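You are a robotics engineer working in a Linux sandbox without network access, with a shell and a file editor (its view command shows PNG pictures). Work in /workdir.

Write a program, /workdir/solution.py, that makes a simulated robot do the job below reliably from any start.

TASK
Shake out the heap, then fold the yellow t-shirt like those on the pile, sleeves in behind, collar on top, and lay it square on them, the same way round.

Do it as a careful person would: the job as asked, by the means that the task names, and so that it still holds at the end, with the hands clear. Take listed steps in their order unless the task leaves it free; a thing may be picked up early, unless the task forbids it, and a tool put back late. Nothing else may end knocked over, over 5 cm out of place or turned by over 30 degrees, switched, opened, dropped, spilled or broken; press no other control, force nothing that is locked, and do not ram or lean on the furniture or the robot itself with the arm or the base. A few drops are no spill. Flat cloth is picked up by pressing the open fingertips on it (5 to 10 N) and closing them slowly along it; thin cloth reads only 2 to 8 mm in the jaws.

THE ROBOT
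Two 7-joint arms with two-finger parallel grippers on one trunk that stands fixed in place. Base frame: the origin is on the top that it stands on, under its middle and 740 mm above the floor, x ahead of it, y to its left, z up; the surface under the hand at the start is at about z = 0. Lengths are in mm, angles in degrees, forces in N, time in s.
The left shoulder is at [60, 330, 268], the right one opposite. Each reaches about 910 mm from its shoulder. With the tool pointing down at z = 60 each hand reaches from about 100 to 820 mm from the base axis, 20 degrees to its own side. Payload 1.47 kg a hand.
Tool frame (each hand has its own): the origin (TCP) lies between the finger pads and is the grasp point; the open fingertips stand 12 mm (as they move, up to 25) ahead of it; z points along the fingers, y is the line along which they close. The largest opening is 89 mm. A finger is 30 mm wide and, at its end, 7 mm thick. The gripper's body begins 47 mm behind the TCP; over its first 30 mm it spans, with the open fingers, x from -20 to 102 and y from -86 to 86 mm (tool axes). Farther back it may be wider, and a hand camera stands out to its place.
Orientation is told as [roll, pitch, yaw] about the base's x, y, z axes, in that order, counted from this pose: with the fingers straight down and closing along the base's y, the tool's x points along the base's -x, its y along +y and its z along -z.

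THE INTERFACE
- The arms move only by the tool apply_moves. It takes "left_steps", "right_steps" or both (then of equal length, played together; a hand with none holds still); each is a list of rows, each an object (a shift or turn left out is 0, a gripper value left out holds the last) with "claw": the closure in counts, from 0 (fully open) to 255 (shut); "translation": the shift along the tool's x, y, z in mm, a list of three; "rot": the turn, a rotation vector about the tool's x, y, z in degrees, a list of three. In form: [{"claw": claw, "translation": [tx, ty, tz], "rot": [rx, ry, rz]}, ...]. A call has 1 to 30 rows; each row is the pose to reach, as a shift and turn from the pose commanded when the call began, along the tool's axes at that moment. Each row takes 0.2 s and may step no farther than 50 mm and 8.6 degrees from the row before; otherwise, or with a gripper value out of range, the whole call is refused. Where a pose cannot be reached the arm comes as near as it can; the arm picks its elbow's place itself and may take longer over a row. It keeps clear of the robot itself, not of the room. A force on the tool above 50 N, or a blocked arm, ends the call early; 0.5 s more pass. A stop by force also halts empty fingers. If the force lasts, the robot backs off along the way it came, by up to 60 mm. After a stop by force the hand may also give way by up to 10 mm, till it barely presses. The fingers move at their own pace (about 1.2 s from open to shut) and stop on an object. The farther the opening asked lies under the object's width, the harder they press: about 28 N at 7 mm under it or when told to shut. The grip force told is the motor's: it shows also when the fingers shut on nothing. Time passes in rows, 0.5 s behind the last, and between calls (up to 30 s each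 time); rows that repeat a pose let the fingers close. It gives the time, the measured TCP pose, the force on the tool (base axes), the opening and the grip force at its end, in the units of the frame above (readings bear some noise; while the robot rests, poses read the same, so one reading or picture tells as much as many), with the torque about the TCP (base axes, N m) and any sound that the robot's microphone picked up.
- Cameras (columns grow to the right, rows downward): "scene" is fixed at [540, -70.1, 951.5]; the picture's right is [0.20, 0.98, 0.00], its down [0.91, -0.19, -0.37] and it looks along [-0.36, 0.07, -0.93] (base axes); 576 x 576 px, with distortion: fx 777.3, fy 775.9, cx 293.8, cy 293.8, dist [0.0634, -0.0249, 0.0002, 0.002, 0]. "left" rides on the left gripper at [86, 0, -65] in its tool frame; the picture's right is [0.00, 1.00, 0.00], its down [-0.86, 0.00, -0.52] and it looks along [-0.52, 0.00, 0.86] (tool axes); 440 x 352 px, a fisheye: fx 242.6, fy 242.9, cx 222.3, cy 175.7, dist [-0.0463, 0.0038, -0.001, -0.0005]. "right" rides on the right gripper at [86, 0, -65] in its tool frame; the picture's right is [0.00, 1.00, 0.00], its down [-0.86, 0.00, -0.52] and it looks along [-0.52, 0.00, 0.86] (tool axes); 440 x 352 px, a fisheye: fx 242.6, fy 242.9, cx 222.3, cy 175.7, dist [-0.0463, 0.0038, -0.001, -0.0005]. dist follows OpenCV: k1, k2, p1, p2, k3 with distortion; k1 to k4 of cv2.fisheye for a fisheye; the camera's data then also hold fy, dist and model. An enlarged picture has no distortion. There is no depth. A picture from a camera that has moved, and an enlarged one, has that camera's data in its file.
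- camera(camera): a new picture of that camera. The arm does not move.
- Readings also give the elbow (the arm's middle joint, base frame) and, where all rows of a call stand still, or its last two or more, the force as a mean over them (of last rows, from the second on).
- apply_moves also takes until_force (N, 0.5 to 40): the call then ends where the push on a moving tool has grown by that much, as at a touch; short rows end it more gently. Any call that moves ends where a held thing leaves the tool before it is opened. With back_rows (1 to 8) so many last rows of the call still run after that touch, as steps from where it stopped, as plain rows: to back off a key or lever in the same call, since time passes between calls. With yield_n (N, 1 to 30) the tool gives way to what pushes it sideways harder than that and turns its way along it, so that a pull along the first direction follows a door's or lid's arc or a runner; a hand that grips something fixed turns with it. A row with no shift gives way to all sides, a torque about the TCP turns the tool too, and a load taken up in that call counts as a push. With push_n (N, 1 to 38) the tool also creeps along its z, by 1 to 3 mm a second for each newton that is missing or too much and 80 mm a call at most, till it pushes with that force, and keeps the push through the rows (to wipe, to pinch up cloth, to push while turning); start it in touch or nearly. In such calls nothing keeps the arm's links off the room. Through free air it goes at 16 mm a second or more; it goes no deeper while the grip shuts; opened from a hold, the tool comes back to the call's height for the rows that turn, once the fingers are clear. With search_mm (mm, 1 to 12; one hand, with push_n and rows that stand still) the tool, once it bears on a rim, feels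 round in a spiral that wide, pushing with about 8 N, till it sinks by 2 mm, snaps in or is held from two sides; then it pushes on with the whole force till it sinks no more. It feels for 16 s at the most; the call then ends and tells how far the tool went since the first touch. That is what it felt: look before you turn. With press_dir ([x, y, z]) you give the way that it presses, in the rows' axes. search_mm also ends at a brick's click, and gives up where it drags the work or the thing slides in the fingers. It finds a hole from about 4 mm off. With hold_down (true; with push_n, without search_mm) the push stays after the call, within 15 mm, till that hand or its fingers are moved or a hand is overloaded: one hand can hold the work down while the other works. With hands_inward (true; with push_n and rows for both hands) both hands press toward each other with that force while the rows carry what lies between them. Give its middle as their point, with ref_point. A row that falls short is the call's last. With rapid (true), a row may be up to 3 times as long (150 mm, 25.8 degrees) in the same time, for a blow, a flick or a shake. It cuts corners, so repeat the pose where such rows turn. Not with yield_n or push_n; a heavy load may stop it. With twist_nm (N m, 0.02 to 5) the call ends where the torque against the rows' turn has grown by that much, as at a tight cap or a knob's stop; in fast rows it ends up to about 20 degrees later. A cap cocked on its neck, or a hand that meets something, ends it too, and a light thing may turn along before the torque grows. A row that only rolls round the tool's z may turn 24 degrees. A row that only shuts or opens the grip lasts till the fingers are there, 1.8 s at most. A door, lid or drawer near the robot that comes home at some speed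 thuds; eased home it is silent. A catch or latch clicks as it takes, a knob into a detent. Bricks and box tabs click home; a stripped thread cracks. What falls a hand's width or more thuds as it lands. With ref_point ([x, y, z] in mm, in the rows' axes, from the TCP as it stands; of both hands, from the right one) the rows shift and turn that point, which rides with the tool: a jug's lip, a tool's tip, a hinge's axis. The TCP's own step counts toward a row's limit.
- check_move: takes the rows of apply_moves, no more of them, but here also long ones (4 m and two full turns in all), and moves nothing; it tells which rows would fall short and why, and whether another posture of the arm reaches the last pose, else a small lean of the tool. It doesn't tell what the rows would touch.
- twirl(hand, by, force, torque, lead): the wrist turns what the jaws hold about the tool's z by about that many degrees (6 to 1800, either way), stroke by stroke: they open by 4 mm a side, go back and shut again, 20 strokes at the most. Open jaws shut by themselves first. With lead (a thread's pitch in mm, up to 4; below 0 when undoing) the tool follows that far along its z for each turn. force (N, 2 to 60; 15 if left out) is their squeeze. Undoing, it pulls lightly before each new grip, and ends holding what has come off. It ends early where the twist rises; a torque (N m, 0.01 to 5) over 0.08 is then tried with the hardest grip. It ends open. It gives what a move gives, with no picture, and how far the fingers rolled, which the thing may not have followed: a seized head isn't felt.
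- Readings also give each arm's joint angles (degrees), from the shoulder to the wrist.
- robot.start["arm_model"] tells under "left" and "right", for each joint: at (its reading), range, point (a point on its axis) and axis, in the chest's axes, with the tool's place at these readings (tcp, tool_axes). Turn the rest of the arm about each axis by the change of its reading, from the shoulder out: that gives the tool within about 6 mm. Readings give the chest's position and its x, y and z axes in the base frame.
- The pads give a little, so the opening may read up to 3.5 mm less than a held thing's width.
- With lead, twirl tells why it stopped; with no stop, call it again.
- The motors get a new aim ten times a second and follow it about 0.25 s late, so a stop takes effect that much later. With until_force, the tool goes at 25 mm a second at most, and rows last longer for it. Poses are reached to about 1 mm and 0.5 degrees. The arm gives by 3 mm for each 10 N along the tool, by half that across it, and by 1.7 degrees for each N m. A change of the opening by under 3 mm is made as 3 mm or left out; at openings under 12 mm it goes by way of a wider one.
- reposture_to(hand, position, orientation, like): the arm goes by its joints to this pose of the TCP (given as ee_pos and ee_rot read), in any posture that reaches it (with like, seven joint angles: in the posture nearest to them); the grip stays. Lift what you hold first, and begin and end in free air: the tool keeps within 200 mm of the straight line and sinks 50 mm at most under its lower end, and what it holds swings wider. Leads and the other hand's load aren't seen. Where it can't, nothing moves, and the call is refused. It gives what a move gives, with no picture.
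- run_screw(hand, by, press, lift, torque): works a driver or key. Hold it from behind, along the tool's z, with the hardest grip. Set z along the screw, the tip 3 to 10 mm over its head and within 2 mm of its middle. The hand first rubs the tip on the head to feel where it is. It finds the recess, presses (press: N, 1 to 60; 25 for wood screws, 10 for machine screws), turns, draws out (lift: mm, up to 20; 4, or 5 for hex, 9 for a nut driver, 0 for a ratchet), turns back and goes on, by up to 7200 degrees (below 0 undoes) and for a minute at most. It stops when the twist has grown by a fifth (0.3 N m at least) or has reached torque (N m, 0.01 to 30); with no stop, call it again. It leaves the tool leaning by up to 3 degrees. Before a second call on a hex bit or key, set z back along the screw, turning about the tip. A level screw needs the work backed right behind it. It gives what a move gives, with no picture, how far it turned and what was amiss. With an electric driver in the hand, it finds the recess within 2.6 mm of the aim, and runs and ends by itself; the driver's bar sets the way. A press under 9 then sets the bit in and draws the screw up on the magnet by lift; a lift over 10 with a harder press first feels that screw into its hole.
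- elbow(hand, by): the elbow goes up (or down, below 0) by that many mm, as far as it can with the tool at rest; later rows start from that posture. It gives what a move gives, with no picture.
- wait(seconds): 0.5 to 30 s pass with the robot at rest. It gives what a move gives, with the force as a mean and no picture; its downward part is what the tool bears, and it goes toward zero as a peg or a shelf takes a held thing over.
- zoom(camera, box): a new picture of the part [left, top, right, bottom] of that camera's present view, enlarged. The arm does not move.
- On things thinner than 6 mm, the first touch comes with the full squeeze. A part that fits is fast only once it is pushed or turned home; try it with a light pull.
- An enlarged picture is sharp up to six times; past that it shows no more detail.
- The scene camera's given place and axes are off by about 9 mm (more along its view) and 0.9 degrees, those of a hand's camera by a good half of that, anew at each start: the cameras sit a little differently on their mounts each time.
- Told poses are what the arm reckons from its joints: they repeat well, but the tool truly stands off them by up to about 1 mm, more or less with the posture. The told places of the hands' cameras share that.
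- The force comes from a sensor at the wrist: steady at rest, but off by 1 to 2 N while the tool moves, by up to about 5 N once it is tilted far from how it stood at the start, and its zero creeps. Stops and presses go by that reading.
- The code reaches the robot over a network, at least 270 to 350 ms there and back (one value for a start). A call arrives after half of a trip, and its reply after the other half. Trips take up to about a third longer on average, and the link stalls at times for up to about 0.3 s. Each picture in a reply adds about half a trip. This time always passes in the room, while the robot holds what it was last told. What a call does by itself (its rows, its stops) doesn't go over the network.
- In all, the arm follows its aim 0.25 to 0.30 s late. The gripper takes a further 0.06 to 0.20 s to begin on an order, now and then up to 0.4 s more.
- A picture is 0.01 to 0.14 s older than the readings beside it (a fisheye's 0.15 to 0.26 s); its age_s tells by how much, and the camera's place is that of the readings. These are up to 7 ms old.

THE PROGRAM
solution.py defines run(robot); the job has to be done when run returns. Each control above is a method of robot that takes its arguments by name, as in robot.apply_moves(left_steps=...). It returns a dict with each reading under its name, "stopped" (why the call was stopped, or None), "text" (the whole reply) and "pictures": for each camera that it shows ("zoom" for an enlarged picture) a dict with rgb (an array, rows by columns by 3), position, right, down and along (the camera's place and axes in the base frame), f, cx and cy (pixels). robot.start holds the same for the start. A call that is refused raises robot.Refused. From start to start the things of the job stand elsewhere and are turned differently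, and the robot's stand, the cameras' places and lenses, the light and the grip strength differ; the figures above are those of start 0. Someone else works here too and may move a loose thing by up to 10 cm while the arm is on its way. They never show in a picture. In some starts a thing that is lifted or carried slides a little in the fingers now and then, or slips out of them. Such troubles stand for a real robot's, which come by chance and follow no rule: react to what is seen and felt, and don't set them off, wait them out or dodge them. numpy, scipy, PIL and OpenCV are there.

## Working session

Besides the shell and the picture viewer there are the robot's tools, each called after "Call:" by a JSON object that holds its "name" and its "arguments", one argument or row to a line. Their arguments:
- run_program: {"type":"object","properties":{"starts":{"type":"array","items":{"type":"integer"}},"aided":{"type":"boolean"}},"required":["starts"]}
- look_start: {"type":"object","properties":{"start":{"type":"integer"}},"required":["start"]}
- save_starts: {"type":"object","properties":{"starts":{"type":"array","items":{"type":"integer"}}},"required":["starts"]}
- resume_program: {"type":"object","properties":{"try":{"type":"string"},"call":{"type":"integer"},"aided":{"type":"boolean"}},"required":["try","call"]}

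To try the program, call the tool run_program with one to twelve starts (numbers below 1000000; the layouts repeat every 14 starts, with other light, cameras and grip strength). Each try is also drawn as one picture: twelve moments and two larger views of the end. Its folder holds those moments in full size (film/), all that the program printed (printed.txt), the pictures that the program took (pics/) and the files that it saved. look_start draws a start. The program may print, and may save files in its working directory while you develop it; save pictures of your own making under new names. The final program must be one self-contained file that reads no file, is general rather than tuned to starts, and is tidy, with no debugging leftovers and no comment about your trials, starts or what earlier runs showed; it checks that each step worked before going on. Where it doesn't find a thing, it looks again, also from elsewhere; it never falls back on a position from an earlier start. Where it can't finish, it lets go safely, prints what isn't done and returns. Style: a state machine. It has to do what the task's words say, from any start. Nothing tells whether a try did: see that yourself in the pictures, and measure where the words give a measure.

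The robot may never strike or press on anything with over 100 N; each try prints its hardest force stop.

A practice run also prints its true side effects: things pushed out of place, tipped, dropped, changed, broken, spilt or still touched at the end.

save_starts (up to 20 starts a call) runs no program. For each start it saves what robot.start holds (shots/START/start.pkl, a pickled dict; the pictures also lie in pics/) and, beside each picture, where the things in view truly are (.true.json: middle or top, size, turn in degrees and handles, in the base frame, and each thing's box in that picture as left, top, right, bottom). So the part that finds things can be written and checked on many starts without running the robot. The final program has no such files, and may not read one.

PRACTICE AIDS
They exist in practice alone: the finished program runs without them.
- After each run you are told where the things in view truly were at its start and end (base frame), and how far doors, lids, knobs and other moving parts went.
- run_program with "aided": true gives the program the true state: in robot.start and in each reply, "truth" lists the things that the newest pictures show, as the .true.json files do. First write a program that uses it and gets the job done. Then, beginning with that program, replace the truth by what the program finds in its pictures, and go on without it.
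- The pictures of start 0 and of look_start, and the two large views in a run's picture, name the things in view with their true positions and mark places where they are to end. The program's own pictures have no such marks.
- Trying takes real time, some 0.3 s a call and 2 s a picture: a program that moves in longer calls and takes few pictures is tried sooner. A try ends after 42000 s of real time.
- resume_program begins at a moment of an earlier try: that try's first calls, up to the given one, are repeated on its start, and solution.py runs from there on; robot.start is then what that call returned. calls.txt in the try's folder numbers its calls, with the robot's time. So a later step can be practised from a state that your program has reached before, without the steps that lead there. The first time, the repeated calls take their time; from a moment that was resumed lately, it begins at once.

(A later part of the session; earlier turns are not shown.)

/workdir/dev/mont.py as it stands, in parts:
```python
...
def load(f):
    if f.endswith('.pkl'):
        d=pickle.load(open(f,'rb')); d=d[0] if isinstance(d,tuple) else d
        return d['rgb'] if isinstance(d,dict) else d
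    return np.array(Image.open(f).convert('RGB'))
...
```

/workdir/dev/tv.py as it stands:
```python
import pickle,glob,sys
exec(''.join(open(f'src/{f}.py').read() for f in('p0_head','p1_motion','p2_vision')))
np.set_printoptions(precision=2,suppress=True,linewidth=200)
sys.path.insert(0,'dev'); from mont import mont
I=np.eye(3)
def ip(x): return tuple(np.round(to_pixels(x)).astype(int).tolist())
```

```bash
cd /workdir && cat src/p2_vision.py
```

```text
# ---------------------------------------------------------------------------------------------
# Seeing: pictures are redrawn as maps of a level plane, and shapes are measured on these.

MAP_CORNER = np.array([660.0, 560.0])   # x and y of a map's first pixel
MAP_SIZE = (960, 540)
PIXEL = 1.5
PILE_TOP = 40.0


def to_pixels(xy):
    return ((MAP_CORNER - np.asarray(xy)) / PIXEL)[..., ::-1]


def to_plane(pixels):
    return MAP_CORNER - np.asarray(pixels, float)[..., ::-1] * PIXEL


def disc(radius):
    size = 2 * int(radius / PIXEL) + 1
    return cv2.getStructuringElement(cv2.MORPH_ELLIPSE, (size, size))


def plane_to_picture(picture, frame, height):
    """The homography from a map's pixels to those of an enlarged picture."""
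    axes = np.array([picture["right"], picture["down"], picture["along"]]) @ frame.T
    lens = np.array([[picture["f"], 0, picture["cx"]], [0, picture["f"], picture["cy"]], [0, 0, 1]])
    corner = np.r_[MAP_CORNER, height] - frame @ picture["position"]
    return lens @ axes @ np.c_[[0, -PIXEL, 0], [-PIXEL, 0, 0], corner]


def remounted(picture, error):
    """A picture's camera data set right by the turn and shift of the camera on its mount."""
    axes = np.array([picture["right"], picture["down"], picture["along"]])
    right, down, along = Rotation.from_rotvec(error[:3], degrees=True).as_matrix() @ axes
    return {**picture, "right": right, "down": down, "along": along,
            "position": picture["position"] + error[3:] @ axes}


class View:
    """An enlarged picture as a map of the plane at some height."""

    def __init__(self, picture, frame, height):
        self.rgb = cv2.warpPerspective(
            np.ascontiguousarray(picture["rgb"]), plane_to_picture(picture, frame, height), MAP_SIZE,
            flags=cv2.INTER_LINEAR | cv2.WARP_INVERSE_MAP)
        self.hue, self.colour, self.light = cv2.split(
            cv2.cvtColor(cv2.GaussianBlur(self.rgb, (3, 3), 0), cv2.COLOR_RGB2HSV))

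    def tinted(self, low, high, colour):
        hue = (self.hue.astype(int) - low) % 180 <= high - low
        return (hue & (self.colour > colour) & (self.light > 22)).astype(np.uint8)

    def shapes(self, mask):
        mask = cv2.morphologyEx(mask, cv2.MORPH_CLOSE, disc(3))
        mask = cv2.morphologyEx(mask, cv2.MORPH_OPEN, disc(3))
        contours = cv2.findContours(mask, cv2.RETR_EXTERNAL, cv2.CHAIN_APPROX_NONE)[0]
        contours = [c for c in contours if cv2.contourArea(c) * PIXEL ** 2 > 6000]
        return sorted((Shape(c) for c in contours), key=lambda s: -s.area)

    def shirt(self):
        return next(iter(self.shapes(self.tinted(11, 32, 135))), None)

    def pile(self):
        """The red shape that is most like a folded shirt."""
        for shape in self.shapes(self.tinted(-12, 9, 105)):
            if 170 < shape.size.min() and shape.size.max() < 300 and shape.fill > 0.8:
                return shape
        return None

    def print_area(self, shape):
        """How much of the red print on the shirt's front shows within a shape."""
        return float((self.tinted(-12, 9, 105) & cv2.erode(shape.mask, disc(9))).sum()) * PIXEL ** 2

    def collar_way(self, shape):
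        """The way from a folded shirt's middle to the side with the collar's seams, and how clearly."""
        light = np.log(self.light + 8.0)
        seams = np.maximum(cv2.GaussianBlur(light, (0, 0), 4) - cv2.GaussianBlur(light, (0, 0), 1.2), 0)
        inner = np.argwhere(cv2.erode(shape.mask, disc(16)))
        offsets, values = to_plane(inner[:, ::-1]) - shape.centre, seams[tuple(inner.T)]
        ways = [heading(shape.angle + turn) for turn in (0, 90, 180, 270)]
        scores = [np.mean(values[(offsets @ w > 35) & (np.abs(offsets @ leftward(w)) < 45)] ** 2) for w in ways]
        order = np.argsort(scores)
        return ways[order[-1]], scores[order[-1]] / scores[order[-2]]


def far_edge(views):
    """Bearing and distance of the line at which the blue top ends over the green floor."""
    points, normals = [], []
    for view in views:
        blue = cv2.GaussianBlur(view.tinted(88, 125, 35).astype(np.float32), (0, 0), 2.5)
        green = cv2.GaussianBlur(view.tinted(36, 87, 35).astype(np.float32), (0, 0), 2.5)
        at = np.nonzero((np.abs(blue - green) < 0.25) & (blue + green > 0.7))
        points.append(to_plane(np.c_[at[1], at[0]]))
        normals.append(np.stack([slope[at] for slope in np.gradient(blue - green)], 1))
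    points, normals = np.vstack(points), np.vstack(normals)
    normals /= np.linalg.norm(normals, axis=1, keepdims=True) + 1e-9
    best = np.zeros(len(points), bool)
    for angle in np.arange(-65, 65.5, 1.0):
        distance = points @ heading(angle)
        facing = (normals @ heading(angle) > 0.9) & (distance > 250)
        if facing.any():
            counts = np.convolve(np.bincount((distance[facing] / 4).astype(int)), np.ones(3), "same")
            on_line = facing & (np.abs(distance - 4 * counts.argmax() - 2) < 6)
            best = on_line if on_line.sum() > best.sum() else best
    if best.sum() < 150:
        return None
    dx, dy, x, y = cv2.fitLine(points[best].astype(np.float32), cv2.DIST_HUBER, 0, 0.01, 0.01).ravel()
    angle = nearest(bearing((dx, dy)) - 90, 0, 180)
    return angle, float(np.array([x, y]) @ heading(angle))


def mount_errors(shots, frame, edge):
    """How each hand's camera sits on its mount: the errors with which all maps of the table agree."""
    spread = np.array([0.6, 0.6, 0.6, 4.0, 4.0, 4.0])
    ahead = to_plane(np.c_[np.zeros(MAP_SIZE[1]), np.arange(MAP_SIZE[1])])[:, :1]
    errors = {hand: np.zeros(6) for hand in HANDS}

    def marks(picture, blur):
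        """Where the top is blue and where it bears light lines, and where it is bare enough to tell."""
        view = View(picture, frame, 0)
        blue, green = view.tinted(86, 115, 45), view.tinted(36, 85, 30)
        blue &= view.light > 0.6 * np.median(view.light[blue > 0])
        bare = cv2.erode(cv2.morphologyEx(blue | green, cv2.MORPH_CLOSE, disc(3)), disc(6))
        bare = (bare * (ahead > 75) * (ahead < edge + 40)).astype(np.float32)
        light = np.log(view.light + np.float32(8))
        lines = np.clip(8 * (light - cv2.medianBlur(light, 5)), 0, 1) * (ahead < edge - 12)
        layers = np.dstack([blue * bare, lines * bare, bare]).astype(np.float32)
        layers = cv2.GaussianBlur(layers, (0, 0), blur / PIXEL)
        return layers[..., :2] / (layers[..., 2:] + 1e-4), layers[..., 2] > 0.7

    for blur in (14, 14, 8, 8, 4, 4, 2.5, 2.5, 2.5):
        step = max(2, int(blur / PIXEL / 1.5))
        rows, columns = np.mgrid[0:MAP_SIZE[1]:step, 0:MAP_SIZE[0]:step]
        pixels = np.stack([columns, rows], -1).astype(float)
        maps = []
        for hand, raw in shots:
            picture = remounted(raw, errors[hand])
            values, seen = marks(picture, blur)
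            down, across = (slope[::step, ::step] for slope in np.gradient(values, axis=(0, 1)))
            back = np.linalg.inv(plane_to_picture(picture, frame, 0))
            change = np.zeros(rows.shape + (2, 12), np.float32)
            for k, nudge in enumerate(np.diag(spread)):
                moved = back @ plane_to_picture(remounted(raw, errors[hand] + nudge), frame, 0)
                flow = cv2.perspectiveTransform(pixels, moved) - pixels
                change[..., 6 * HANDS.index(hand) + k] = across * flow[..., :1] + down * flow[..., 1:]
            maps.append((values[::step, ::step], seen[::step, ::step], change))
        slopes, misfits = [], []
        for (values, seen, change), (values2, seen2, change2) in itertools.combinations(maps, 2):
            both = seen & seen2
            slopes.append((change[both] - change2[both]).reshape(-1, 12))
            misfits.append((values[both] - values2[both]).ravel())
        slopes, misfits = np.vstack(slopes), np.concatenate(misfits)
        weighted = slopes.T * (4 / (1 + (misfits / 0.25) ** 2))
        now = np.concatenate([errors[hand] / spread for hand in HANDS])
        now -= np.linalg.solve(weighted @ slopes + np.eye(12), weighted @ misfits + now)
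        errors = {"left": now[:6] * spread, "right": now[6:] * spread}
    return errors


@dataclass
class Tip:
    index: int      # of its point in the outline
    xy: object
    way: object     # where it points
    cover: float    # the cloth's share of a disc round it


@dataclass
class Neck:
    xy: object
    up: object
    misfit: float


class Shape:
    """The outline of a piece of cloth."""

    def __init__(self, contour):
        self.mask = cv2.drawContours(np.zeros(MAP_SIZE[::-1], np.uint8), [contour], -1, 1, -1)
        self.pixels = contour[:, 0]
        self.points = to_plane(self.pixels)
        self.area = cv2.contourArea(contour) * PIXEL ** 2
        centre, size, self.angle = cv2.minAreaRect(self.points.astype(np.float32))
        self.centre, self.size = np.array(centre), np.array(size)
        self.fill = self.area / self.size.prod()

    def tips(self, radius=50):
        """The corners and points that stand out, the sharpest first."""
        kernel = disc(radius).astype(np.float32)
        cover = cv2.filter2D(self.mask.astype(np.float32), -1, kernel / kernel.sum())
        cover = cover[self.pixels[:, 1], self.pixels[:, 0]]
        cloth = to_plane(np.argwhere(self.mask)[:, ::-1])
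        tips = []
        for i in np.argsort(cover):
            if cover[i] > 0.42:
                break
            if all(np.linalg.norm(self.points[i] - tip.xy) > radius for tip in tips):
                near = cloth[np.linalg.norm(cloth - self.points[i], axis=1) < radius]
                tips.append(Tip(i, self.points[i], unit(self.points[i] - near.mean(0)), cover[i]))
        return tips

    def reach(self, way, across):
        """How far the outline goes one way, at some offsets to the left of that way."""
        depth, offset = self.points @ way, self.points @ leftward(way)
        return np.array([depth[np.abs(offset - a) < 2].max(initial=-1e4) for a in np.atleast_1d(across)])

    def side(self, way, start, end):
        """The straight line fitted to the outline's side that faces one way, between two points."""
        across = np.linspace(start @ leftward(way), end @ leftward(way), 24)
        depth = self.reach(way, across)
        slope, level = np.polyfit(across, depth, 1)
        normal = unit(way - slope * leftward(way))
        return Line(normal, level * (normal @ way), np.abs(depth - slope * across - level).max())

    def neck(self, up, across, half):
        """The axis about which the collar and shoulders mirror each other, near some offset."""
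        steps = np.arange(0, half, 3.0)
        for _ in range(2):
            offsets = across + np.arange(-60 - half, 60 + half, 1.5)
            depth = self.reach(up, offsets)
            fits = []
            for centre in across + np.arange(-60, 60, 1.5):
                left, right = (np.interp(centre + side * steps, offsets, depth) for side in (1, -1))
                slope = (left - right) @ steps / (2 * steps @ steps)
                misfit = np.abs(left - right - 2 * slope * steps).mean() - 0.1 * np.std(left + right)
                fits.append((misfit if min(left.min(), right.min()) > -1e3 else np.inf, centre, slope, left[0]))
            misfit, centre, slope, level = min(fits)
            xy = up * level + leftward(up) * centre
            up = unit(up - slope * leftward(up))
            across = xy @ leftward(up)
        return Neck(xy, up, misfit)

    def hem(self, width):
        """The two square corners at the ends of a straight side about so long, each with its sides."""
        corners = sorted((t for t in self.tips() if 0.19 < t.cover < 0.34), key=lambda t: t.index)
        found = []
        for a, b in itertools.combinations(corners, 2):
            along, span = unit(b.xy - a.xy), np.linalg.norm(b.xy - a.xy)
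            out = leftward(along) * np.sign(leftward(along) @ (a.way + b.way))
            if abs(span / width - 1) > 0.12 or min(a.way @ unit(out - along), b.way @ unit(out + along)) < 0.9:
                continue
            between = self.points[a.index:b.index]
            around = np.vstack([self.points[b.index:], self.points[:a.index]])
            bow = min(np.abs((part - a.xy) @ out).max() for part in (between, around))
            if bow < 22:
                found.append((bow + 100 * abs(span / width - 1), a.xy, b.xy, out))
        return min(found, key=lambda f: f[0])[1:] if found else None


@dataclass
class Line:
    normal: object
    level: float
    rough: float = 0.0      # the outline's largest distance from it

    def shifted(self, by):
        return Line(self.normal, self.level + by)

    def beyond(self, xy):
        return np.asarray(xy) @ self.normal - self.level

    def meet(self, other):
        return np.linalg.solve([self.normal, other.normal], [self.level, other.level])


class Crosswise:
    """A shirt that lies along the table's edge with its hem to the right and a straight near side."""

    def __init__(self, shape):
        self.shape = shape
        low, high = shape.points[:, 1].min(), shape.points[:, 1].max()
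        self.near = shape.side(np.array([-1.0, 0]), np.array([0, low + 50]), np.array([0, high - 80]))
        self.out = -self.near.normal
        self.axis = leftward(self.out)
        first, last = (shape.points @ self.axis).min(), (shape.points @ self.axis).max()
        self.far = shape.side(self.out, self.axis * (first + 45), self.axis * (first + 240))
        self.width = -float(self.far.beyond(self.near.meet(Line(self.axis, first + 140))))
        base = -self.near.level
        self.hem = shape.side(-self.axis, self.out * (base + 25), self.out * (base + self.width - 25))
        self.length = last + self.hem.meet(self.near.shifted(-self.width / 2)) @ -self.axis
        self.top = last
        self.skew = max(abs(bearing([line.normal @ way, line.normal @ leftward(way)]))
                        for line, way in ((self.far, self.out), (self.hem, -self.axis)))
        self.rough = max(self.near.rough, self.far.rough, self.hem.rough)
```

```bash
cd /workdir && cat dev/hook.py dev/x11.py dev/mock.py dev/views.py dev/mont.py && ls runs && ls runs/011_start104 runs/011_start104/film && cat runs/011_start104/calls.txt | cut -c1-160 | head -80
```

```text
# ---- dev hook ----
import os as _os,sys as _sys,pickle as _pk,time as _time,traceback as _tb
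np.set_printoptions(precision=1,suppress=True,linewidth=220)
class Spy:
    def __init__(s,r): s._r=r; s.start=r.start; s.Refused=r.Refused; s.n=0; s.t0=_time.time(); s.k=0; s.job=None; s.state=''; s.truth=None
    def _log(s,name,o):
        s.n+=1
        if o.get('truth'): s.truth=o['truth']
        if 'left_ee_pos' in o and name not in('zoom','camera'):
            f=lambda h:f"{h[0]} {np.round(o[h+'_ee_pos']).astype(int).tolist()} F{np.round(o[h+'_contact_force']).astype(int).tolist()} o{o[h+'_opening']}"
            print(f"   #{s.n} t={o['time_s']} [{_time.time()-s.t0:.0f}] {name[:5]} {f('left')} {f('right')}",(o['stopped'] or '')[:110])
        return o
    def __getattr__(s,name):
        return lambda **k: s._log(name,getattr(s._r,name)(**k))
    def apply_moves(s,**k):
        o=s._log('apply_moves',s._r.apply_moves(**k))
        if s.state in SNAP and getattr(s._r,'mock',0) is not True and any(s.job.arms.jaws[h]<36 for h in HANDS):
            q=s._log('camera',s._r.camera(camera='scene')); cv2.imwrite(f'snap{s.n:03d}_{s.state[:10]}.jpg',q['pictures']['scene']['rgb'][...,::-1])
        return o
    def zoom(s,**k):
        o=s._log('zoom',s._r.zoom(**k)); j=s.job
        if j.edge is not None and j.errors['left'].any():
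            s.k+=1; h=k['camera']; name=f"v{s.k:02d}_{s.state}"
            T={x['name']:x for x in s.truth or []}
            _pk.dump(dict(pic=remounted(o['pictures']['zoom'],j.errors[h]),frame=j.arms.frame,edge=j.edge,truth=T,call=s.n,pose=dict(j.arms.pose),mem=mem(j)),open(name+'.pkl','wb'))
            y=T.get('yellow t-shirt'); print(f'   #{s.n} pic',name,y and (np.int_(y['own_corners']).tolist(),y['neck'],y['lies_open'],y['top_z']))
        return o
def mem(j):
    return dict(errors=j.errors,edge=j.edge,middle=j.middle,fold_line=j.fold_line,angle=-bearing(j.arms.frame[:2,0]),pile=j.pile.pixels,collar_way=j.collar_way,width=j.width,length=j.length,shaken=j.shaken,packet_way=j.packet_way)
def _wrap(name):
    f=getattr(Job,name)
    def g(self):
        self.robot.state=name; print('==',name)
        if name in STOP_AT: self.undone='dev stop'; return None
        r=f(self)
        if name=='survey' and r: print('   edge',round(self.edge),'mid',round(self.middle),'pile',self.pile.centre,round(self.width),round(self.length),self.collar_way,self.errors)
        if name=='assess' and self.shirt is not None:
            s=self.shirt; print('   shape',int(s.area),s.centre,s.size,'fill %.2f'%s.fill,'print',int(self.view.print_area(s)),[round(float(t.cover),2) for t in s.tips()][:4])
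            try:
                l=Crosswise(s); print('   cross w %.0f len %.0f skew %.1f rough %.0f/%.0f/%.0f near %.0f ang %.1f'%(l.width,l.length,l.skew,l.near.rough,l.far.rough,l.hem.rough,-l.near.level,bearing(l.out)))
            except Exception as e: pass
        if self.arms.reading['time_s']>TIME_LIMIT and name=='assess': self.undone='dev time limit'; return None
        return r
    g.__name__=name; setattr(Job,name,g)
STOP_AT=(); TIME_LIMIT=330; VARIANTS={}; SPLIT=(); SNAP=('spread','hang_by_hem','turn_over','lay_and_fold_near_side','fold_far_side','fold_in_half','carry')
for _n in [n for n in('survey','assess','let_go','spread','hang_by_hem','turn_over','lay_and_fold_near_side','fold_far_side','fold_in_half','carry','inspect','nudge','tug','search') if hasattr(Job,n)]: _wrap(_n)
_move=Arms.move
def _mv(self,legs,**k):
    globals()['MOST_ROWS']=8 if self.robot.state in SPLIT and not k and any(self.jaws[h]==0 for h in HANDS) else 30
    try: return _move(self,legs,**k)
    except Setback as e:
        p=self.plan(legs); print('   !! move',e,'worst %.0f'%p.worst,self.pose,[self.joints(h) for h in HANDS],[(h,a) for l in legs[-1:] for h,a in l.aims.items()]); raise
Arms.move=_mv
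def run(robot):
    if getattr(robot,'mock',0) is not True:
        _sys.stdout=open('log.txt','w',buffering=1)
        S=int(_os.getcwd().split('start')[-1].split('_')[0])
        globals().update(VARIANTS.get(S,{})); print('start',S,VARIANTS.get(S))
    spy=Spy(robot); spy.job=Job(spy)
    if getattr(robot,'mock',0) is True: robot.spy=spy
    try: spy.job.run()
    except Exception: _tb.print_exc(file=_sys.stdout)
TIME_LIMIT=270
_S=('lay_and_fold_near_side','fold_far_side','fold_in_half','carry')
VARIANTS={
 101:dict(SPLIT=_S), #3
 102:dict(HALF_GRIP='side',SPLIT=_S), #4
 108:dict(HALF_GRIP='diag',SIDE_SHAKE=False,SPLIT=_S), #10
 110:dict(CREEP=0.0), #12
 99:dict(CREEP=0.5,HALF_GRIP='side',FLAP_LEAN=0.), #1
 100:dict(CREEP=0.0,HALF_GRIP='diag',SIDE_SHAKE=False), #2
 103:dict(FOLD_DRAG_HEIGHT=90.,CARRY_BITE=45.,CARRY_JAWS=70.), #5
 104:dict(FLAP_LEAN=38.,HALF_GRIP='side',CARRY_PRESS=3.), #6
 107:dict(SIDE_SHAKE=False,CARRY_BITE=20.), #9
 111:dict(CREEP=0.5,HALF_GRIP='diag',CARRY_BITE=55.,CARRY_JAWS=80.), #13
 109:dict(), #11
 105:dict(CREEP=0.5), #7
}
"kinematic mock with scripted cloth outlines, to catch bugs and check reach"
import pickle,sys,os,time
src=open(os.environ.get('SRC','/workdir/solution.py')).read(); exec(src)
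LAY={0:(45,403,(143,-528),185,(265,-276)),1:(0,503,(256,-484),177,(369,-226)),3:(0,503,(281,-333),179,(359,-59)),4:(0,503,(285,-330),186,(360,-55)),6:(0,503,(264,-434),176,(313,-166)),7:(0,453,(172,-569),188,(311,-318)),8:(0,453,(198,-584),179,(269,-308)),10:(0,503,(296,-334),179,(344,-24)),11:(0,453,(216,-575),184,(303,-295)),12:(0,503,(320,-339),172,(386,-54))}
HALF=np.array([(0,177),(290,177),(295,215),(375,260),(435,138),(465,75),(465,0)],float); SHIRT=np.vstack([HALF,HALF[::-1]*[1,-1]])
HEAP=np.array([(118,-62),(80,30),(10,95),(-22,104),(-60,50),(-80,20),(-119,0),(-100,-30),(-50,-70),(30,-95),(70,-80)],float)
class Mock:
    mock=True
    class Refused(Exception): pass
    def __init__(s,S,flip=False):
        s.start=pickle.load(open(f'/workdir/shots/{S}/start.pkl','rb')); s.L=LAY[S]; s.A=Arms(s); s.j={h:s.A.joints(h) for h in HANDS}; s.t=0; s.o={h:88. for h in HANDS}; s.done=[]; s.flip=flip
        s.B=Arms(s); s.B.set_room(s.L[0],s.L[1],np.array(s.L[2])); s.low=(99,'');s.lean={}
    def read(s,stopped=None):
        r={'time_s':round(s.t,1),'stopped':stopped}
        for h in HANDS:
            _,_,tip,R=s.A.arm[h].chain(s.j[h][None]); r[h+'_ee_pos']=tip[0]-25*R[0][:,2]; r[h+'_ee_rot']=Rotation.from_matrix(R[0]@TOOL_DOWN).as_euler('xyz',degrees=True)
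            r[h+'_joint angles']=s.j[h]; r[h+'_opening']=max(s.o[h],3.); r[h+'_contact_force']=[0,0,0]
        return r
    def watch(s):
        b={h:s.B.arm[h].balls(s.j[h][None]) for h in HANDS}; st=s.spy.state
        g=[gaps(b['left'],BALL_RADII,b['right'],BALL_RADII)[0,0]]+[s.B.room_gap(b[h])[0] for h in HANDS]
        ln=[np.degrees(np.arccos(-s.A.arm[h].chain(s.j[h][None])[3][0][2,2].clip(-1,1))) for h in HANDS]
        e=s.lean.setdefault(st,[99,99,99,0,0]); s.lean[st]=[min(a,int(x)) for a,x in zip(e,g)]+[max(a,int(x)) for a,x in zip(e[3:],ln)]
    def apply_moves(s,rapid=False,until_force=None,**k):
        base={h:s.A.arm[h].chain(s.j[h][None])[2:] for h in HANDS}; n=len(next(iter(k.values()))); assert n<=30; prev={h:(np.zeros(3),np.zeros(3)) for h in HANDS}
        for i in range(n):
            for key,rows in k.items():
                h=key[:-6]; row=rows[i]; R0=base[h][1][0]; t=np.array(row['translation']); rv=np.array(row['rot'])
                da=np.degrees((Rotation.from_rotvec(prev[h][1],degrees=True).inv()*Rotation.from_rotvec(rv,degrees=True)).magnitude())
                if np.linalg.norm(t-prev[h][0])>50*(3 if rapid else 1) or da>8.6*(3 if rapid else 1): raise s.Refused(f'row too long {np.linalg.norm(t-prev[h][0])} {da}')
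                prev[h]=(t,rv); R=R0@Rotation.from_rotvec(rv,degrees=True).as_matrix(); tip=base[h][0][0]-25*R0[:,2]+R0@t+25*R[:,2]
                for it in range(4):
                    P,ax,p,Rc=s.A.arm[h].chain(s.j[h][None]); e=np.r_[(tip-p[0])/300,Rotation.from_matrix(R@Rc[0].T).as_rotvec()]
                    J=np.c_[np.cross(ax[0],p[0]-P[0])/300,ax[0]].T; s.j[h]=s.j[h]+np.degrees(np.linalg.pinv(J,1e-3)@e)*(.5 if it==0 else 1)
                    lim=np.array(s.start['arm_model'][h]['range']); s.j[h]=np.clip(s.j[h],lim[:,0],lim[:,1])
                if 'claw' in row: s.o[h]=88.8*(1-row['claw']/255)
            s.t+=.2; s.watch()
            if until_force and i>=(9 if s.spy.state=='spread' else 3): s.t+=.85; return s.read('touch')
        s.t+=.85; return s.read()
    def reposture_to(s,hand,position,orientation,like):
        a=s.j[hand].copy()
        for f in np.linspace(0,1,10): s.j[hand]=a+f*(np.array(like)-a); s.watch()
        s.t+=3; return s.read()
    def zoom(s,camera,box):
        ang,E,pc,pw,hc=s.L; j=s.spy.job; st=s.spy.state; im=np.zeros((1400,1700,3),np.uint8); im[:]=(35,60,35)
        def poly(P,c): cv2.fillPoly(im,[np.round(np.c_[800-np.array(P)[:,1],900-np.array(P)[:,0]]).astype(np.int32)],c)
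        rect=lambda a,b,c,d:[(a,c),(b,c),(b,d),(a,d)]
        poly(rect(E-700,E,-900,800),(90,125,150)); poly(rect(E-480,E-30,pc[1]+415,pc[1]+990),(65,100,70))
        for k in range(9): poly(rect(E-455+50*k,E-453+50*k,pc[1]+440,pc[1]+965),(110,140,110)); poly(rect(E-455,E-55,pc[1]+440+50*k,pc[1]+442+50*k),(110,140,110))
        C=j.middle or 0; x0=j.fold_line or 0; Y=(170,125,35); last=[x for x in s.done if x not in('assess','survey','let_go')]
        if st!='assess' and st not in s.done[-1:]: pass
        prev=s.prev if st=='assess' else None
        if st=='spread': sg=1 if j.arms.jaws['left']==0 else -1; poly([(E-170,C+240*sg),(E-110,C-100*sg),(E-190,C-220*sg),(E-240,C-100*sg)],Y)
        elif st=='hang_by_hem': poly(np.clip(SHIRT,[200,-999],999)+[E-445-19,C],Y)
        elif prev=='spread': poly((np.array([(0,177),(0,-177),(-260,-177),(-300,-230),(-330,-170),(-330,170),(-300,230),(-260,177)])@Rotation.from_euler('z',12,degrees=True).as_matrix()[:2,:2])+[E-85,C],Y)
        elif prev=='lay_and_fold_near_side':
            poly(np.clip(SHIRT[:,::-1],[-101,-999],999)+[x0+101,C-215],Y)
            if s.flip: poly(rect(x0+80,x0+125,C+80,C+125),(150,50,40)); s.flip=False
        elif prev=='fold_far_side': poly(np.clip(SHIRT[:,::-1],[-101,-999],[101,999])+[x0+101,C-215],Y)
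        elif prev=='fold_in_half': poly(rect(x0,x0+202,C+10,C+250),Y)
        elif st in('assess','survey'): poly(HEAP+hc,Y)
        _,_,tip,R=s.B.arm[camera].chain(s.j[camera][None]); R=R[0]; pos=tip[0]+R@[86,0,-90]; ax=np.array([R@[0,1,0],R@[-.856,0,-.517],R@[-.517,0,.856]])
        K=np.array([[197.5,0,225],[0,197.5,291],[0,0,1]]); Hm=lambda z:K@ax@np.c_[[0,-1,0],[-1,0,0],np.array([900,800,z])-pos]
        out=cv2.warpPerspective(im,Hm(0),(440,440)); im[:]=0; w=heading(pw); poly([np.array(pc)+a*w+b*leftward(w) for a,b in rect(-114,114,-101,101)],(130,50,40)); poly([np.array(pc)+a*w+b*leftward(w) for a,b in rect(60,64,-40,40)],(80,30,25))
        top=cv2.warpPerspective(im,Hm(40),(440,440)); out=np.where(top[...,:1]>60,top,out); F=s.B.frame; s.t+=.5
        return {**s.read(),'pictures':{'zoom':dict(rgb=out,position=F.T@pos,right=F.T@ax[0],down=F.T@ax[1],along=F.T@ax[2],f=197.5,cx=225,cy=291)}}
    prev=None
if __name__=='__main__':
    os.makedirs('/tmp/mock',exist_ok=True); os.chdir('/tmp/mock')
    for kv in sys.argv[2:]: k,v=kv.split('='); globals()[k]=eval(v)
    for S in sys.argv[1].split(','):
        m=Mock(int(S.rstrip('f')),S.endswith('f')); t=time.time(); out=sys.stdout; sys.stdout=open(f'/tmp/mock/log{S}.txt','w')
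        Spy.__setattr__=lambda s,k,v:(setattr(m,'prev',s.__dict__.get('state')) if k=='state' else None,object.__setattr__(s,k,v))[0]
        MOST_STEPS=16; run(m); sys.stdout.close(); sys.stdout=out; L=open(f'/tmp/mock/log{S}.txt').read().split('\n')
        print(S,f'cpu {time.time()-t:.0f} sim {m.t:.0f}',' '.join(l[3:9] for l in L if l.startswith('==') and 'assess' not in l),'|',L[-2][:150]); print('    ',{k[:8]:v for k,v in m.lean.items()})
"python3 dev/views.py COLS W files... : top-down maps of saved views"
exec(open('/workdir/dev/tv.py').read())
def topview(f,h=None,box=(560,20,330,-400)):
    d=pickle.load(open(f,'rb')); h=h or (50 if 'inspect' in f else 4)
    v=View(d['pic'],d['frame'],h); im=v.rgb.copy()
    T=d['truth'].get('yellow t-shirt')
    if T:
        for k,c in enumerate(T['own_corners']): cv2.circle(im,ip((d['frame']@c)[:2]),4,[(255,0,0),(255,0,255),(0,255,255),(0,0,255)][k],-1)
        cv2.circle(im,ip((d['frame']@T['neck'])[:2]),4,(255,255,255),-1)
    a=ip((box[0],box[2])); b=ip((box[1],box[3])); return im[a[1]:b[1],a[0]:b[0]]
if __name__=='__main__':
    fs=sys.argv[3:]
    mont([topview(f) for f in fs],[f.split('start')[-1].replace('.pkl','') for f in fs],int(sys.argv[1]),int(sys.argv[2]))
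import sys,glob,pickle,numpy as np,cv2,os
from PIL import Image
def load(f):
    if f.endswith('.pkl'):
        d=pickle.load(open(f,'rb')); d=d[0] if isinstance(d,tuple) else d
        return d['rgb'] if isinstance(d,dict) else d
    return np.array(Image.open(f).convert('RGB'))
def mont(ims,labels,cols,w,out='/tmp/m0.png'):
    h=int(w*max(i.shape[0]/i.shape[1] for i in ims)); rows=-(-len(ims)//cols)
    M=np.zeros((rows*h,cols*w,3),np.uint8)
    for k,(im,l) in enumerate(zip(ims,labels)):
        hh=int(w*im.shape[0]/im.shape[1]); im=cv2.resize(np.ascontiguousarray(im),(w,hh),interpolation=cv2.INTER_AREA if w<im.shape[1] else cv2.INTER_CUBIC)
        cv2.putText(im,l,(3,13),0,.45,(0,0,0),3);cv2.putText(im,l,(3,13),0,.45,(255,255,255),1)
        M[k//cols*h:k//cols*h+hh,k%cols*w:k%cols*w+w]=im
    Image.fromarray(M).save(out)
if __name__=='__main__':
    cols,w=int(sys.argv[1]),int(sys.argv[2]); fs=sys.argv[3:]
    mont([load(f) for f in fs],[f.replace('runs/','').replace('start','s').replace('.pkl','').replace('.png','') for f in fs],cols,w)
002_start1
003_start4
004_start4
005_start1
006_start10
006_start12
006_start3
006_start4
007_start7
007_start8
008_start10
008_start13
008_start17
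008_start18
008_start24
008_start3
008_start31
008_start32
008_start38
008_start4
008_start6
008_start9
009_start0
009_start4
010_start0
010_start1
010_start10
010_start11
010_start12
010_start18
010_start24
010_start3
010_start32
010_start6
010_start7
010_start8
011_start100
011_start101
011_start102
011_start103
011_start104
011_start105
011_start107
011_start108
011_start109
011_start110
011_start111
011_start99
012_start100
013_start101
013_start102
013_start104
013_start108
runs/011_start104:
calls.txt
film
film.png
pics
printed.txt
solution.py
v01_survey.pkl
v02_assess.pkl
v03_spread.pkl
v04_assess.pkl
v05_hang_by_hem.pkl
v06_assess.pkl
v07_assess.pkl
v08_assess.pkl
v09_carry.pkl
v10_carry.pkl
v11_inspect.pkl

runs/011_start104/film:
00_0s.png
01_14s.png
02_34s.png
03_49s.png
04_76s.png
05_91s.png
06_111s.png
07_127s.png
08_145s.png
09_168s.png
10_205s.png
11_221s.png
1 4.8 s reposture_to
2 8.7 s reposture_to
3 9.8 s apply_moves
4 10.2 s zoom
5 10.7 s zoom
6 13.9 s apply_moves
7 14.2 s zoom
8 19.3 s apply_moves
9 19.6 s zoom
10 23.0 s apply_moves
11 23.3 s zoom
12 26.9 s apply_moves
13 27.2 s zoom
14 34.2 s apply_moves
15 34.5 s zoom
16 38.7 s apply_moves
17 40.1 s reposture_to
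18 40.5 s zoom
19 42.6 s apply_moves
20 49.3 s apply_moves
21 55.8 s apply_moves
22 59.7 s apply_moves
23 60.1 s zoom
24 75.7 s apply_moves
25 79.9 s apply_moves
26 82.8 s apply_moves
27 85.5 s apply_moves
28 91.4 s apply_moves
29 93.7 s apply_moves
30 96.8 s apply_moves
31 97.2 s zoom
32 104.3 s apply_moves
33 107.8 s apply_moves
34 110.7 s apply_moves
35 116.5 s apply_moves
36 118.7 s apply_moves
37 120.9 s apply_moves
38 121.2 s zoom
39 127.4 s apply_moves
40 131.8 s apply_moves
41 134.2 s apply_moves
42 136.9 s apply_moves
43 144.6 s apply_moves
44 146.9 s apply_moves
45 150.5 s apply_moves
46 150.8 s zoom
47 158.0 s apply_moves
48 161.0 s apply_moves
49 164.2 s apply_moves
50 167.7 s apply_moves
51 169.1 s reposture_to
52 169.4 s zoom
53 176.3 s apply_moves
54 181.7 s apply_moves
55 184.0 s apply_moves
56 188.9 s apply_moves
57 189.2 s zoom
58 193.4 s apply_moves
59 193.7 s zoom
60 200.1 s apply_moves
61 205.2 s apply_moves
62 209.9 s apply_moves
63 210.2 s zoom
64 214.9 s apply_moves
65 217.4 s apply_moves
66 220.2 s apply_moves
67 220.6 s zoom
```

View /workdir/runs/011_start104/film.png

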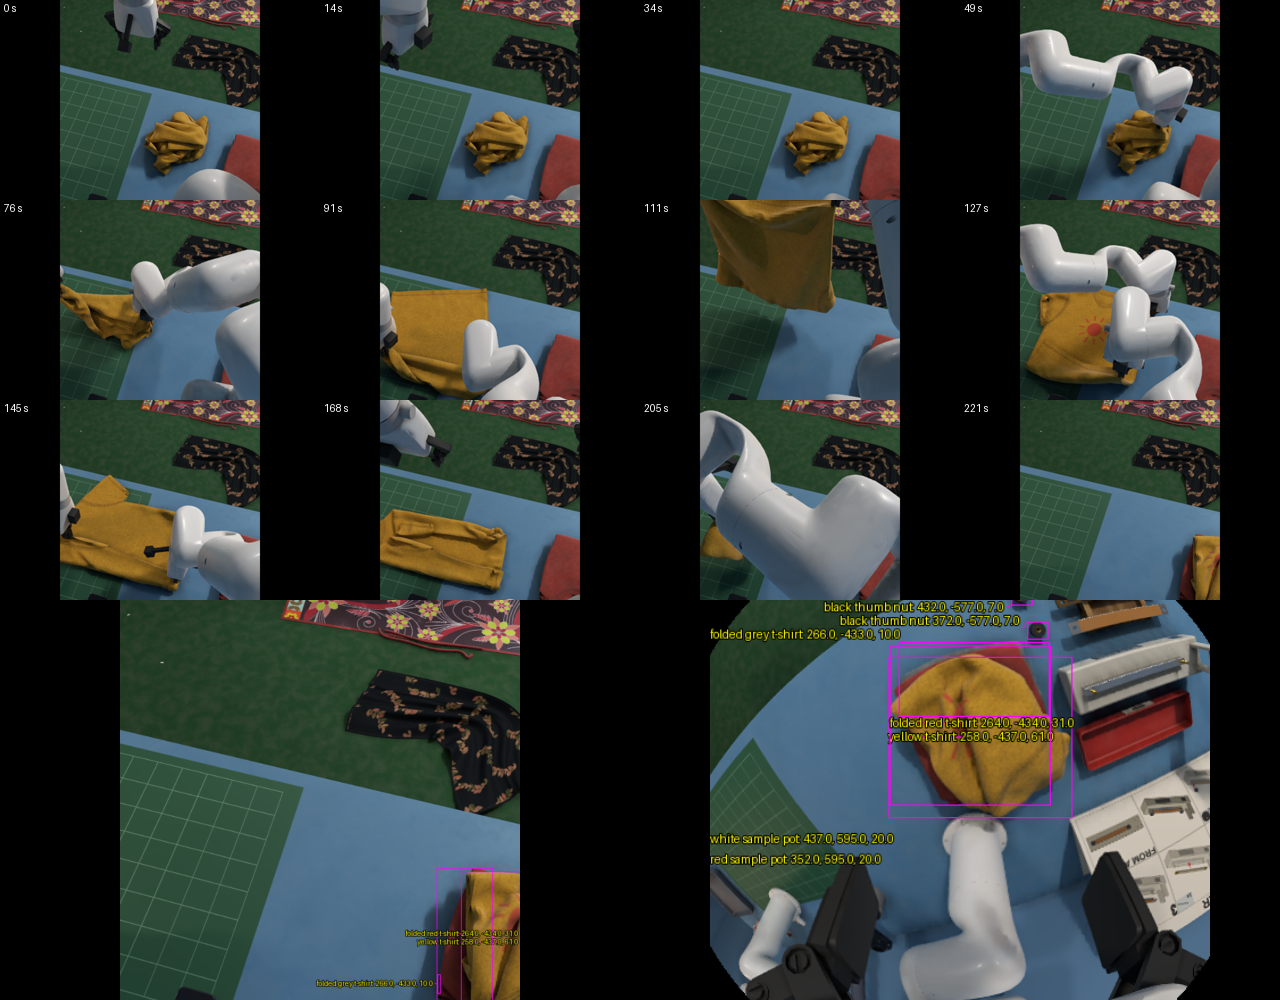

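```bash
cd /workdir && python3 dev/views.py 4 450 runs/011_start104/v0[2-8]*.pkl runs/011_start104/v1[01]*.pkl runs/011_start108/v0[6-8]*.pkl
```

```text
(no output)
```

View /tmp/m0.png

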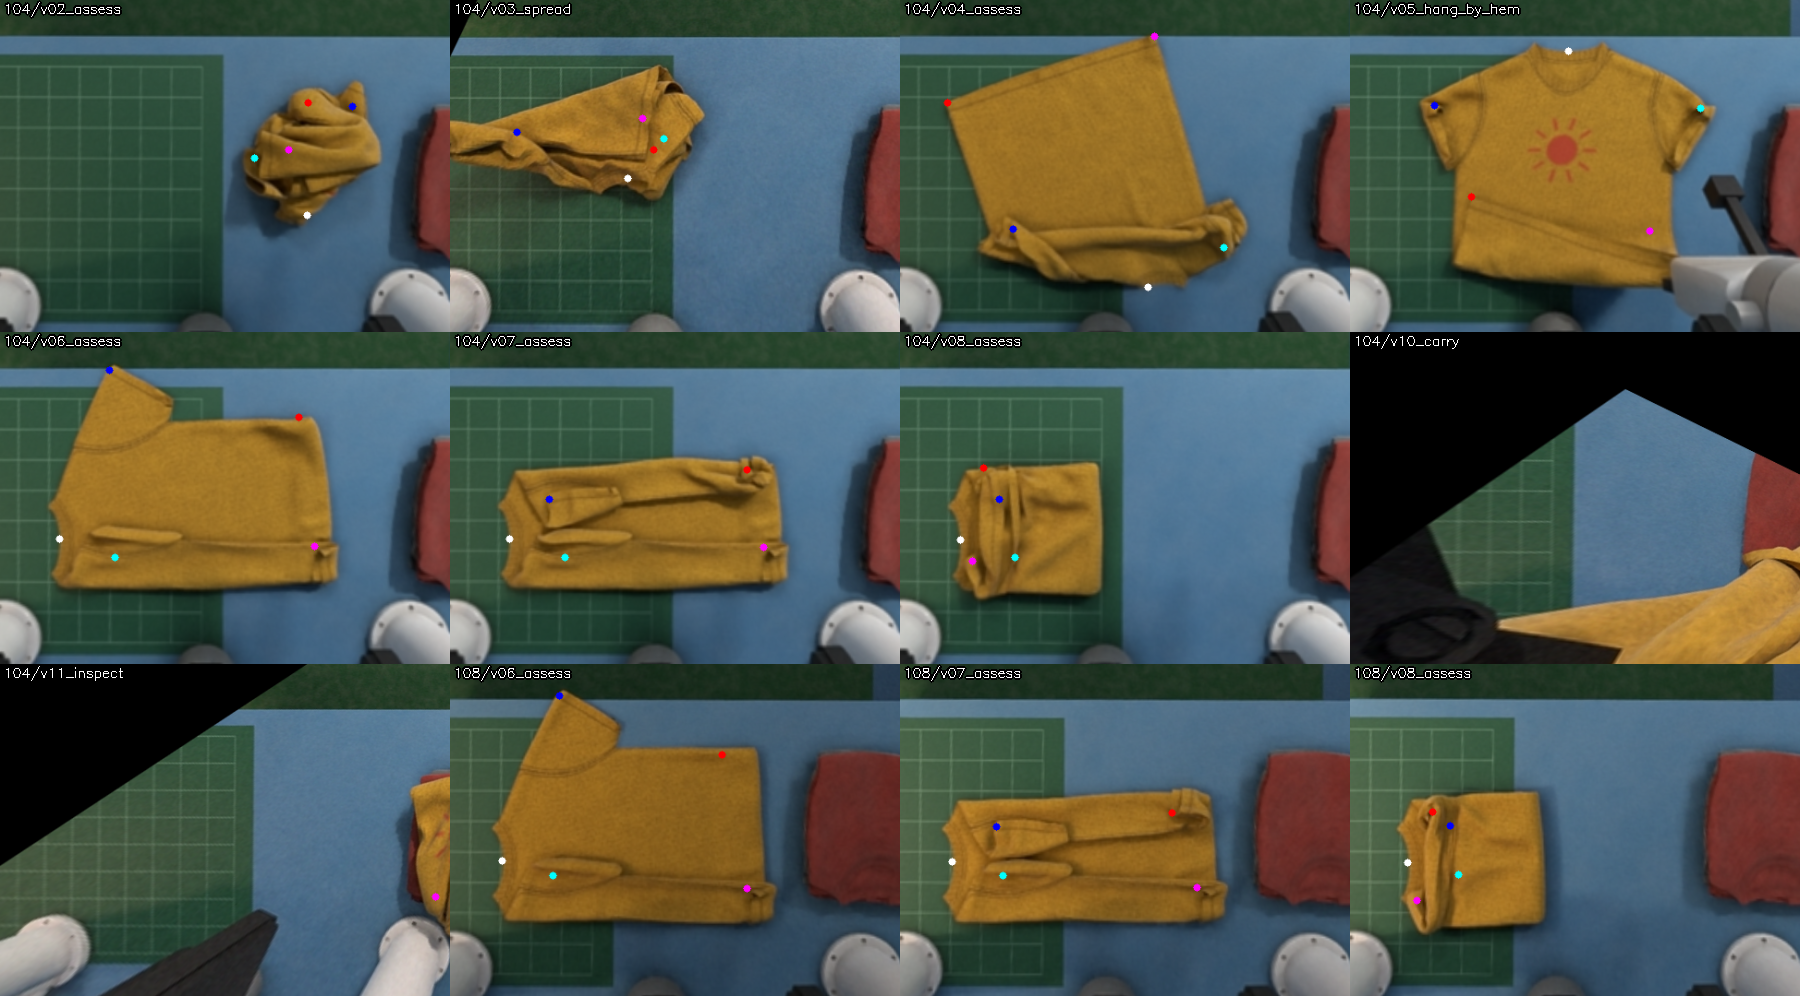

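```bash
cd /workdir && python3 - <<'E'
import pickle
for f in ['runs/011_start104/v07_assess.pkl','runs/011_start104/v08_assess.pkl','runs/011_start108/v08_assess.pkl','runs/011_start104/v11_inspect.pkl']:
    d=pickle.load(open(f,'rb')); print(f,list(d.keys())); print('  ',d['truth'].get('yellow t-shirt'))
print(d['truth'].get('folded red t-shirt'))
E
cat > dev/chain.py <<'E'
import numpy as np,sys
def sim(rows,L=212,damp=0.5,lag=.1,mu=.7,EI=25.,N=14,lean=30):
    "rows: hand (x,z) every .2 s; ground z=0; returns node positions at the end and tip's least x"
    l=L/N; t=np.arange(len(rows))*.2; rows=np.array(rows,float); dt=.001
    P=np.c_[np.full(N+1,rows[0,0]),rows[0,1]-l*np.arange(N+1)]; V=np.zeros_like(P); h=rows[0].copy(); h2=h.copy(); k=9810*EI**3/l**4
    land=None
    for T in np.arange(-1.5,t[-1]+.8,dt):
        a=np.array([np.interp(T,t,rows[:,i]) for i in(0,1)]); h+=(a-h)*dt/(lag/2); h2+=(h-h2)*dt/(lag/2)
        g=h2+l*np.array([np.sin(np.radians(lean)),np.cos(np.radians(lean))])
        Q=np.vstack([g,P]); c=Q[:-2]-2*Q[1:-1]+Q[2:]; F=np.zeros_like(Q); F[:-2]-=c; F[1:-1]+=2*c; F[2:]-=c
        V+=dt*(k*F[1:]+[0,-9810]-(damp if T>0 else 8)*V); X=P+dt*V; X[0]=h2
        for it in range(6):
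            for s in(0,1):
                i=np.arange(s,N,2); d=X[i+1]-X[i]; n=np.linalg.norm(d,axis=1,keepdims=True); e=d*(1-l/n)/2; X[i]+=e; X[i+1]-=e; X[0]=h2
        pen=np.maximum(-X[:,1],0); X[:,1]+=pen; dx=X[:,0]-P[:,0]; X[:,0]-=np.clip(dx,-mu*pen,mu*pen)
        if land is None and pen[-1]>0: land=X[-1,0]
        V=(X-P)/dt; P=X
    return P,land
if __name__=='__main__':
    H=232
    for name,rows in {
     'slow':[(0,H),(0,H-25),(10,H-55),(30,H-90),(55,H-125),(90,H-165),(120,H-215)],
     'A80':[(80,H),(40,H),(0,H-5),(0,H-60),(30,H-140),(60,40)],
     'A160':[(160,H),(80,H),(0,H-5),(0,H-70),(20,H-160),(40,40)],
     'B100':[(100,H),(0,H),(0,H-60),(20,H-160),(40,40)],
     'B140':[(140,H),(0,H),(0,H-70),(20,H-170),(40,40)],
     'C120':[(120,H),(40,H),(0,H-40),(10,H-140),(40,40)],
     'C180':[(180,H),(60,H),(0,H-40),(10,H-150),(40,40)],
     'D60':[(0,H),(30,H),(60,H),(30,H),(0,H-5),(0,H-70),(20,H-160),(40,40)],
     'D100':[(0,H),(50,H),(100,H),(50,H),(0,H-5),(0,H-70),(20,H-160),(40,40)],
     'E100':[(0,H),(100,H),(100,H),(0,H),(0,H-70),(20,H-160),(40,40)],
    }.items():
        print(name,[ '%d/%d'%(P[-1,0],land or 0) for damp,lag in((.3,.06),(.3,.2),(2,.06),(2,.2)) for P,land in[sim(rows,damp=damp,lag=lag)]],flush=True)
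E
time python3 dev/chain.py
```

```text
runs/011_start104/v07_assess.pkl ['pic', 'frame', 'edge', 'truth', 'call', 'pose', 'mem']
   {'name': 'yellow t-shirt', 'centre': [247.0, 22.0, 8.0], 'corners': [[334.0, 226.0, 6.0], [165.0, 250.0, 2.0], [159.0, -204.0, 6.0], [346.0, -189.0, 10.0]], 'top_z': 43.0, 'own_corners': [[337.0, -149.0, 25.0], [211.0, -177.0, 29.0], [192.0, 146.0, 7.0], [287.0, 171.0, 16.0]], 'lies_open': 0.49, 'neck': [222.0, 236.0, 2.0]}
runs/011_start104/v08_assess.pkl ['pic', 'frame', 'edge', 'truth', 'call', 'pose', 'mem']
   {'name': 'yellow t-shirt', 'centre': [242.0, 113.0, 13.0], 'corners': [[334.0, 225.0, 6.0], [145.0, 230.0, 9.0], [146.0, 7.0, 8.0], [346.0, 16.0, 21.0]], 'top_z': 42.0, 'own_corners': [[338.0, 197.0, 17.0], [186.0, 215.0, 6.0], [192.0, 146.0, 5.0], [287.0, 172.0, 12.0]], 'lies_open': 0.26, 'neck': [220.0, 234.0, 2.0]}
runs/011_start108/v08_assess.pkl ['pic', 'frame', 'edge', 'truth', 'call', 'pose', 'mem']
   {'name': 'yellow t-shirt', 'centre': [246.0, 127.0, 13.0], 'corners': [[336.0, 234.0, 9.0], [140.0, 225.0, 5.0], [149.0, 23.0, 20.0], [350.0, 33.0, 8.0]], 'top_z': 50.0, 'own_corners': [[317.0, 201.0, 9.0], [173.0, 225.0, 6.0], [215.0, 158.0, 4.0], [295.0, 173.0, 10.0]], 'lies_open': 0.25, 'neck': [234.0, 240.0, 2.0]}
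runs/011_start104/v11_inspect.pkl ['pic', 'frame', 'edge', 'truth', 'call', 'pose', 'mem']
   {'name': 'yellow t-shirt', 'centre': [258.0, -437.0, 61.0], 'corners': [[360.0, -339.0, 50.0], [150.0, -386.0, 57.0], [137.0, -525.0, 32.0], [370.0, -476.0, 57.0]], 'top_z': 101.0, 'own_corners': [[192.0, -534.0, 43.0], [184.0, -375.0, 65.0], [233.0, -408.0, 67.0], [130.0, -499.0, 15.0]], 'lies_open': 0.23, 'neck': [187.0, -449.0, 43.0]}
{'name': 'folded red t-shirt', 'centre': [264.0, -434.0, 31.0], 'size': [215.0, 244.0, 21.0], 'yaw': 86.0, 'tilt': 0, 'foot_top_z': [21.0, 41.0]}
slow ['-2/-2', '0/-2', '2/-2', '-2/-2']
A80 ['-34/-33', '-8/-10', '-10/-10', '5/5']
A160 ['-92/-84', '-23/-14', '-19/-12', '14/22']
B100 ['-17/20', '25/36', '11/34', '38/46']
B140 ['-30/9', '24/55', '25/34', '43/66']
C120 ['13/42', '39/46', '35/52', '54/56']
C180 ['-5/50', '33/69', '27/64', '58/81']
D60 ['-65/-62', '-13/-13', '-14/-12', '9/9']
D100 ['-126/-134', '-42/-32', '-26/-21', '12/16']
E100 ['-50/31', '-5/57', '9/50', '36/66']
real	0m34.183s
user	0m31.628s
sys	0m0.046s
```

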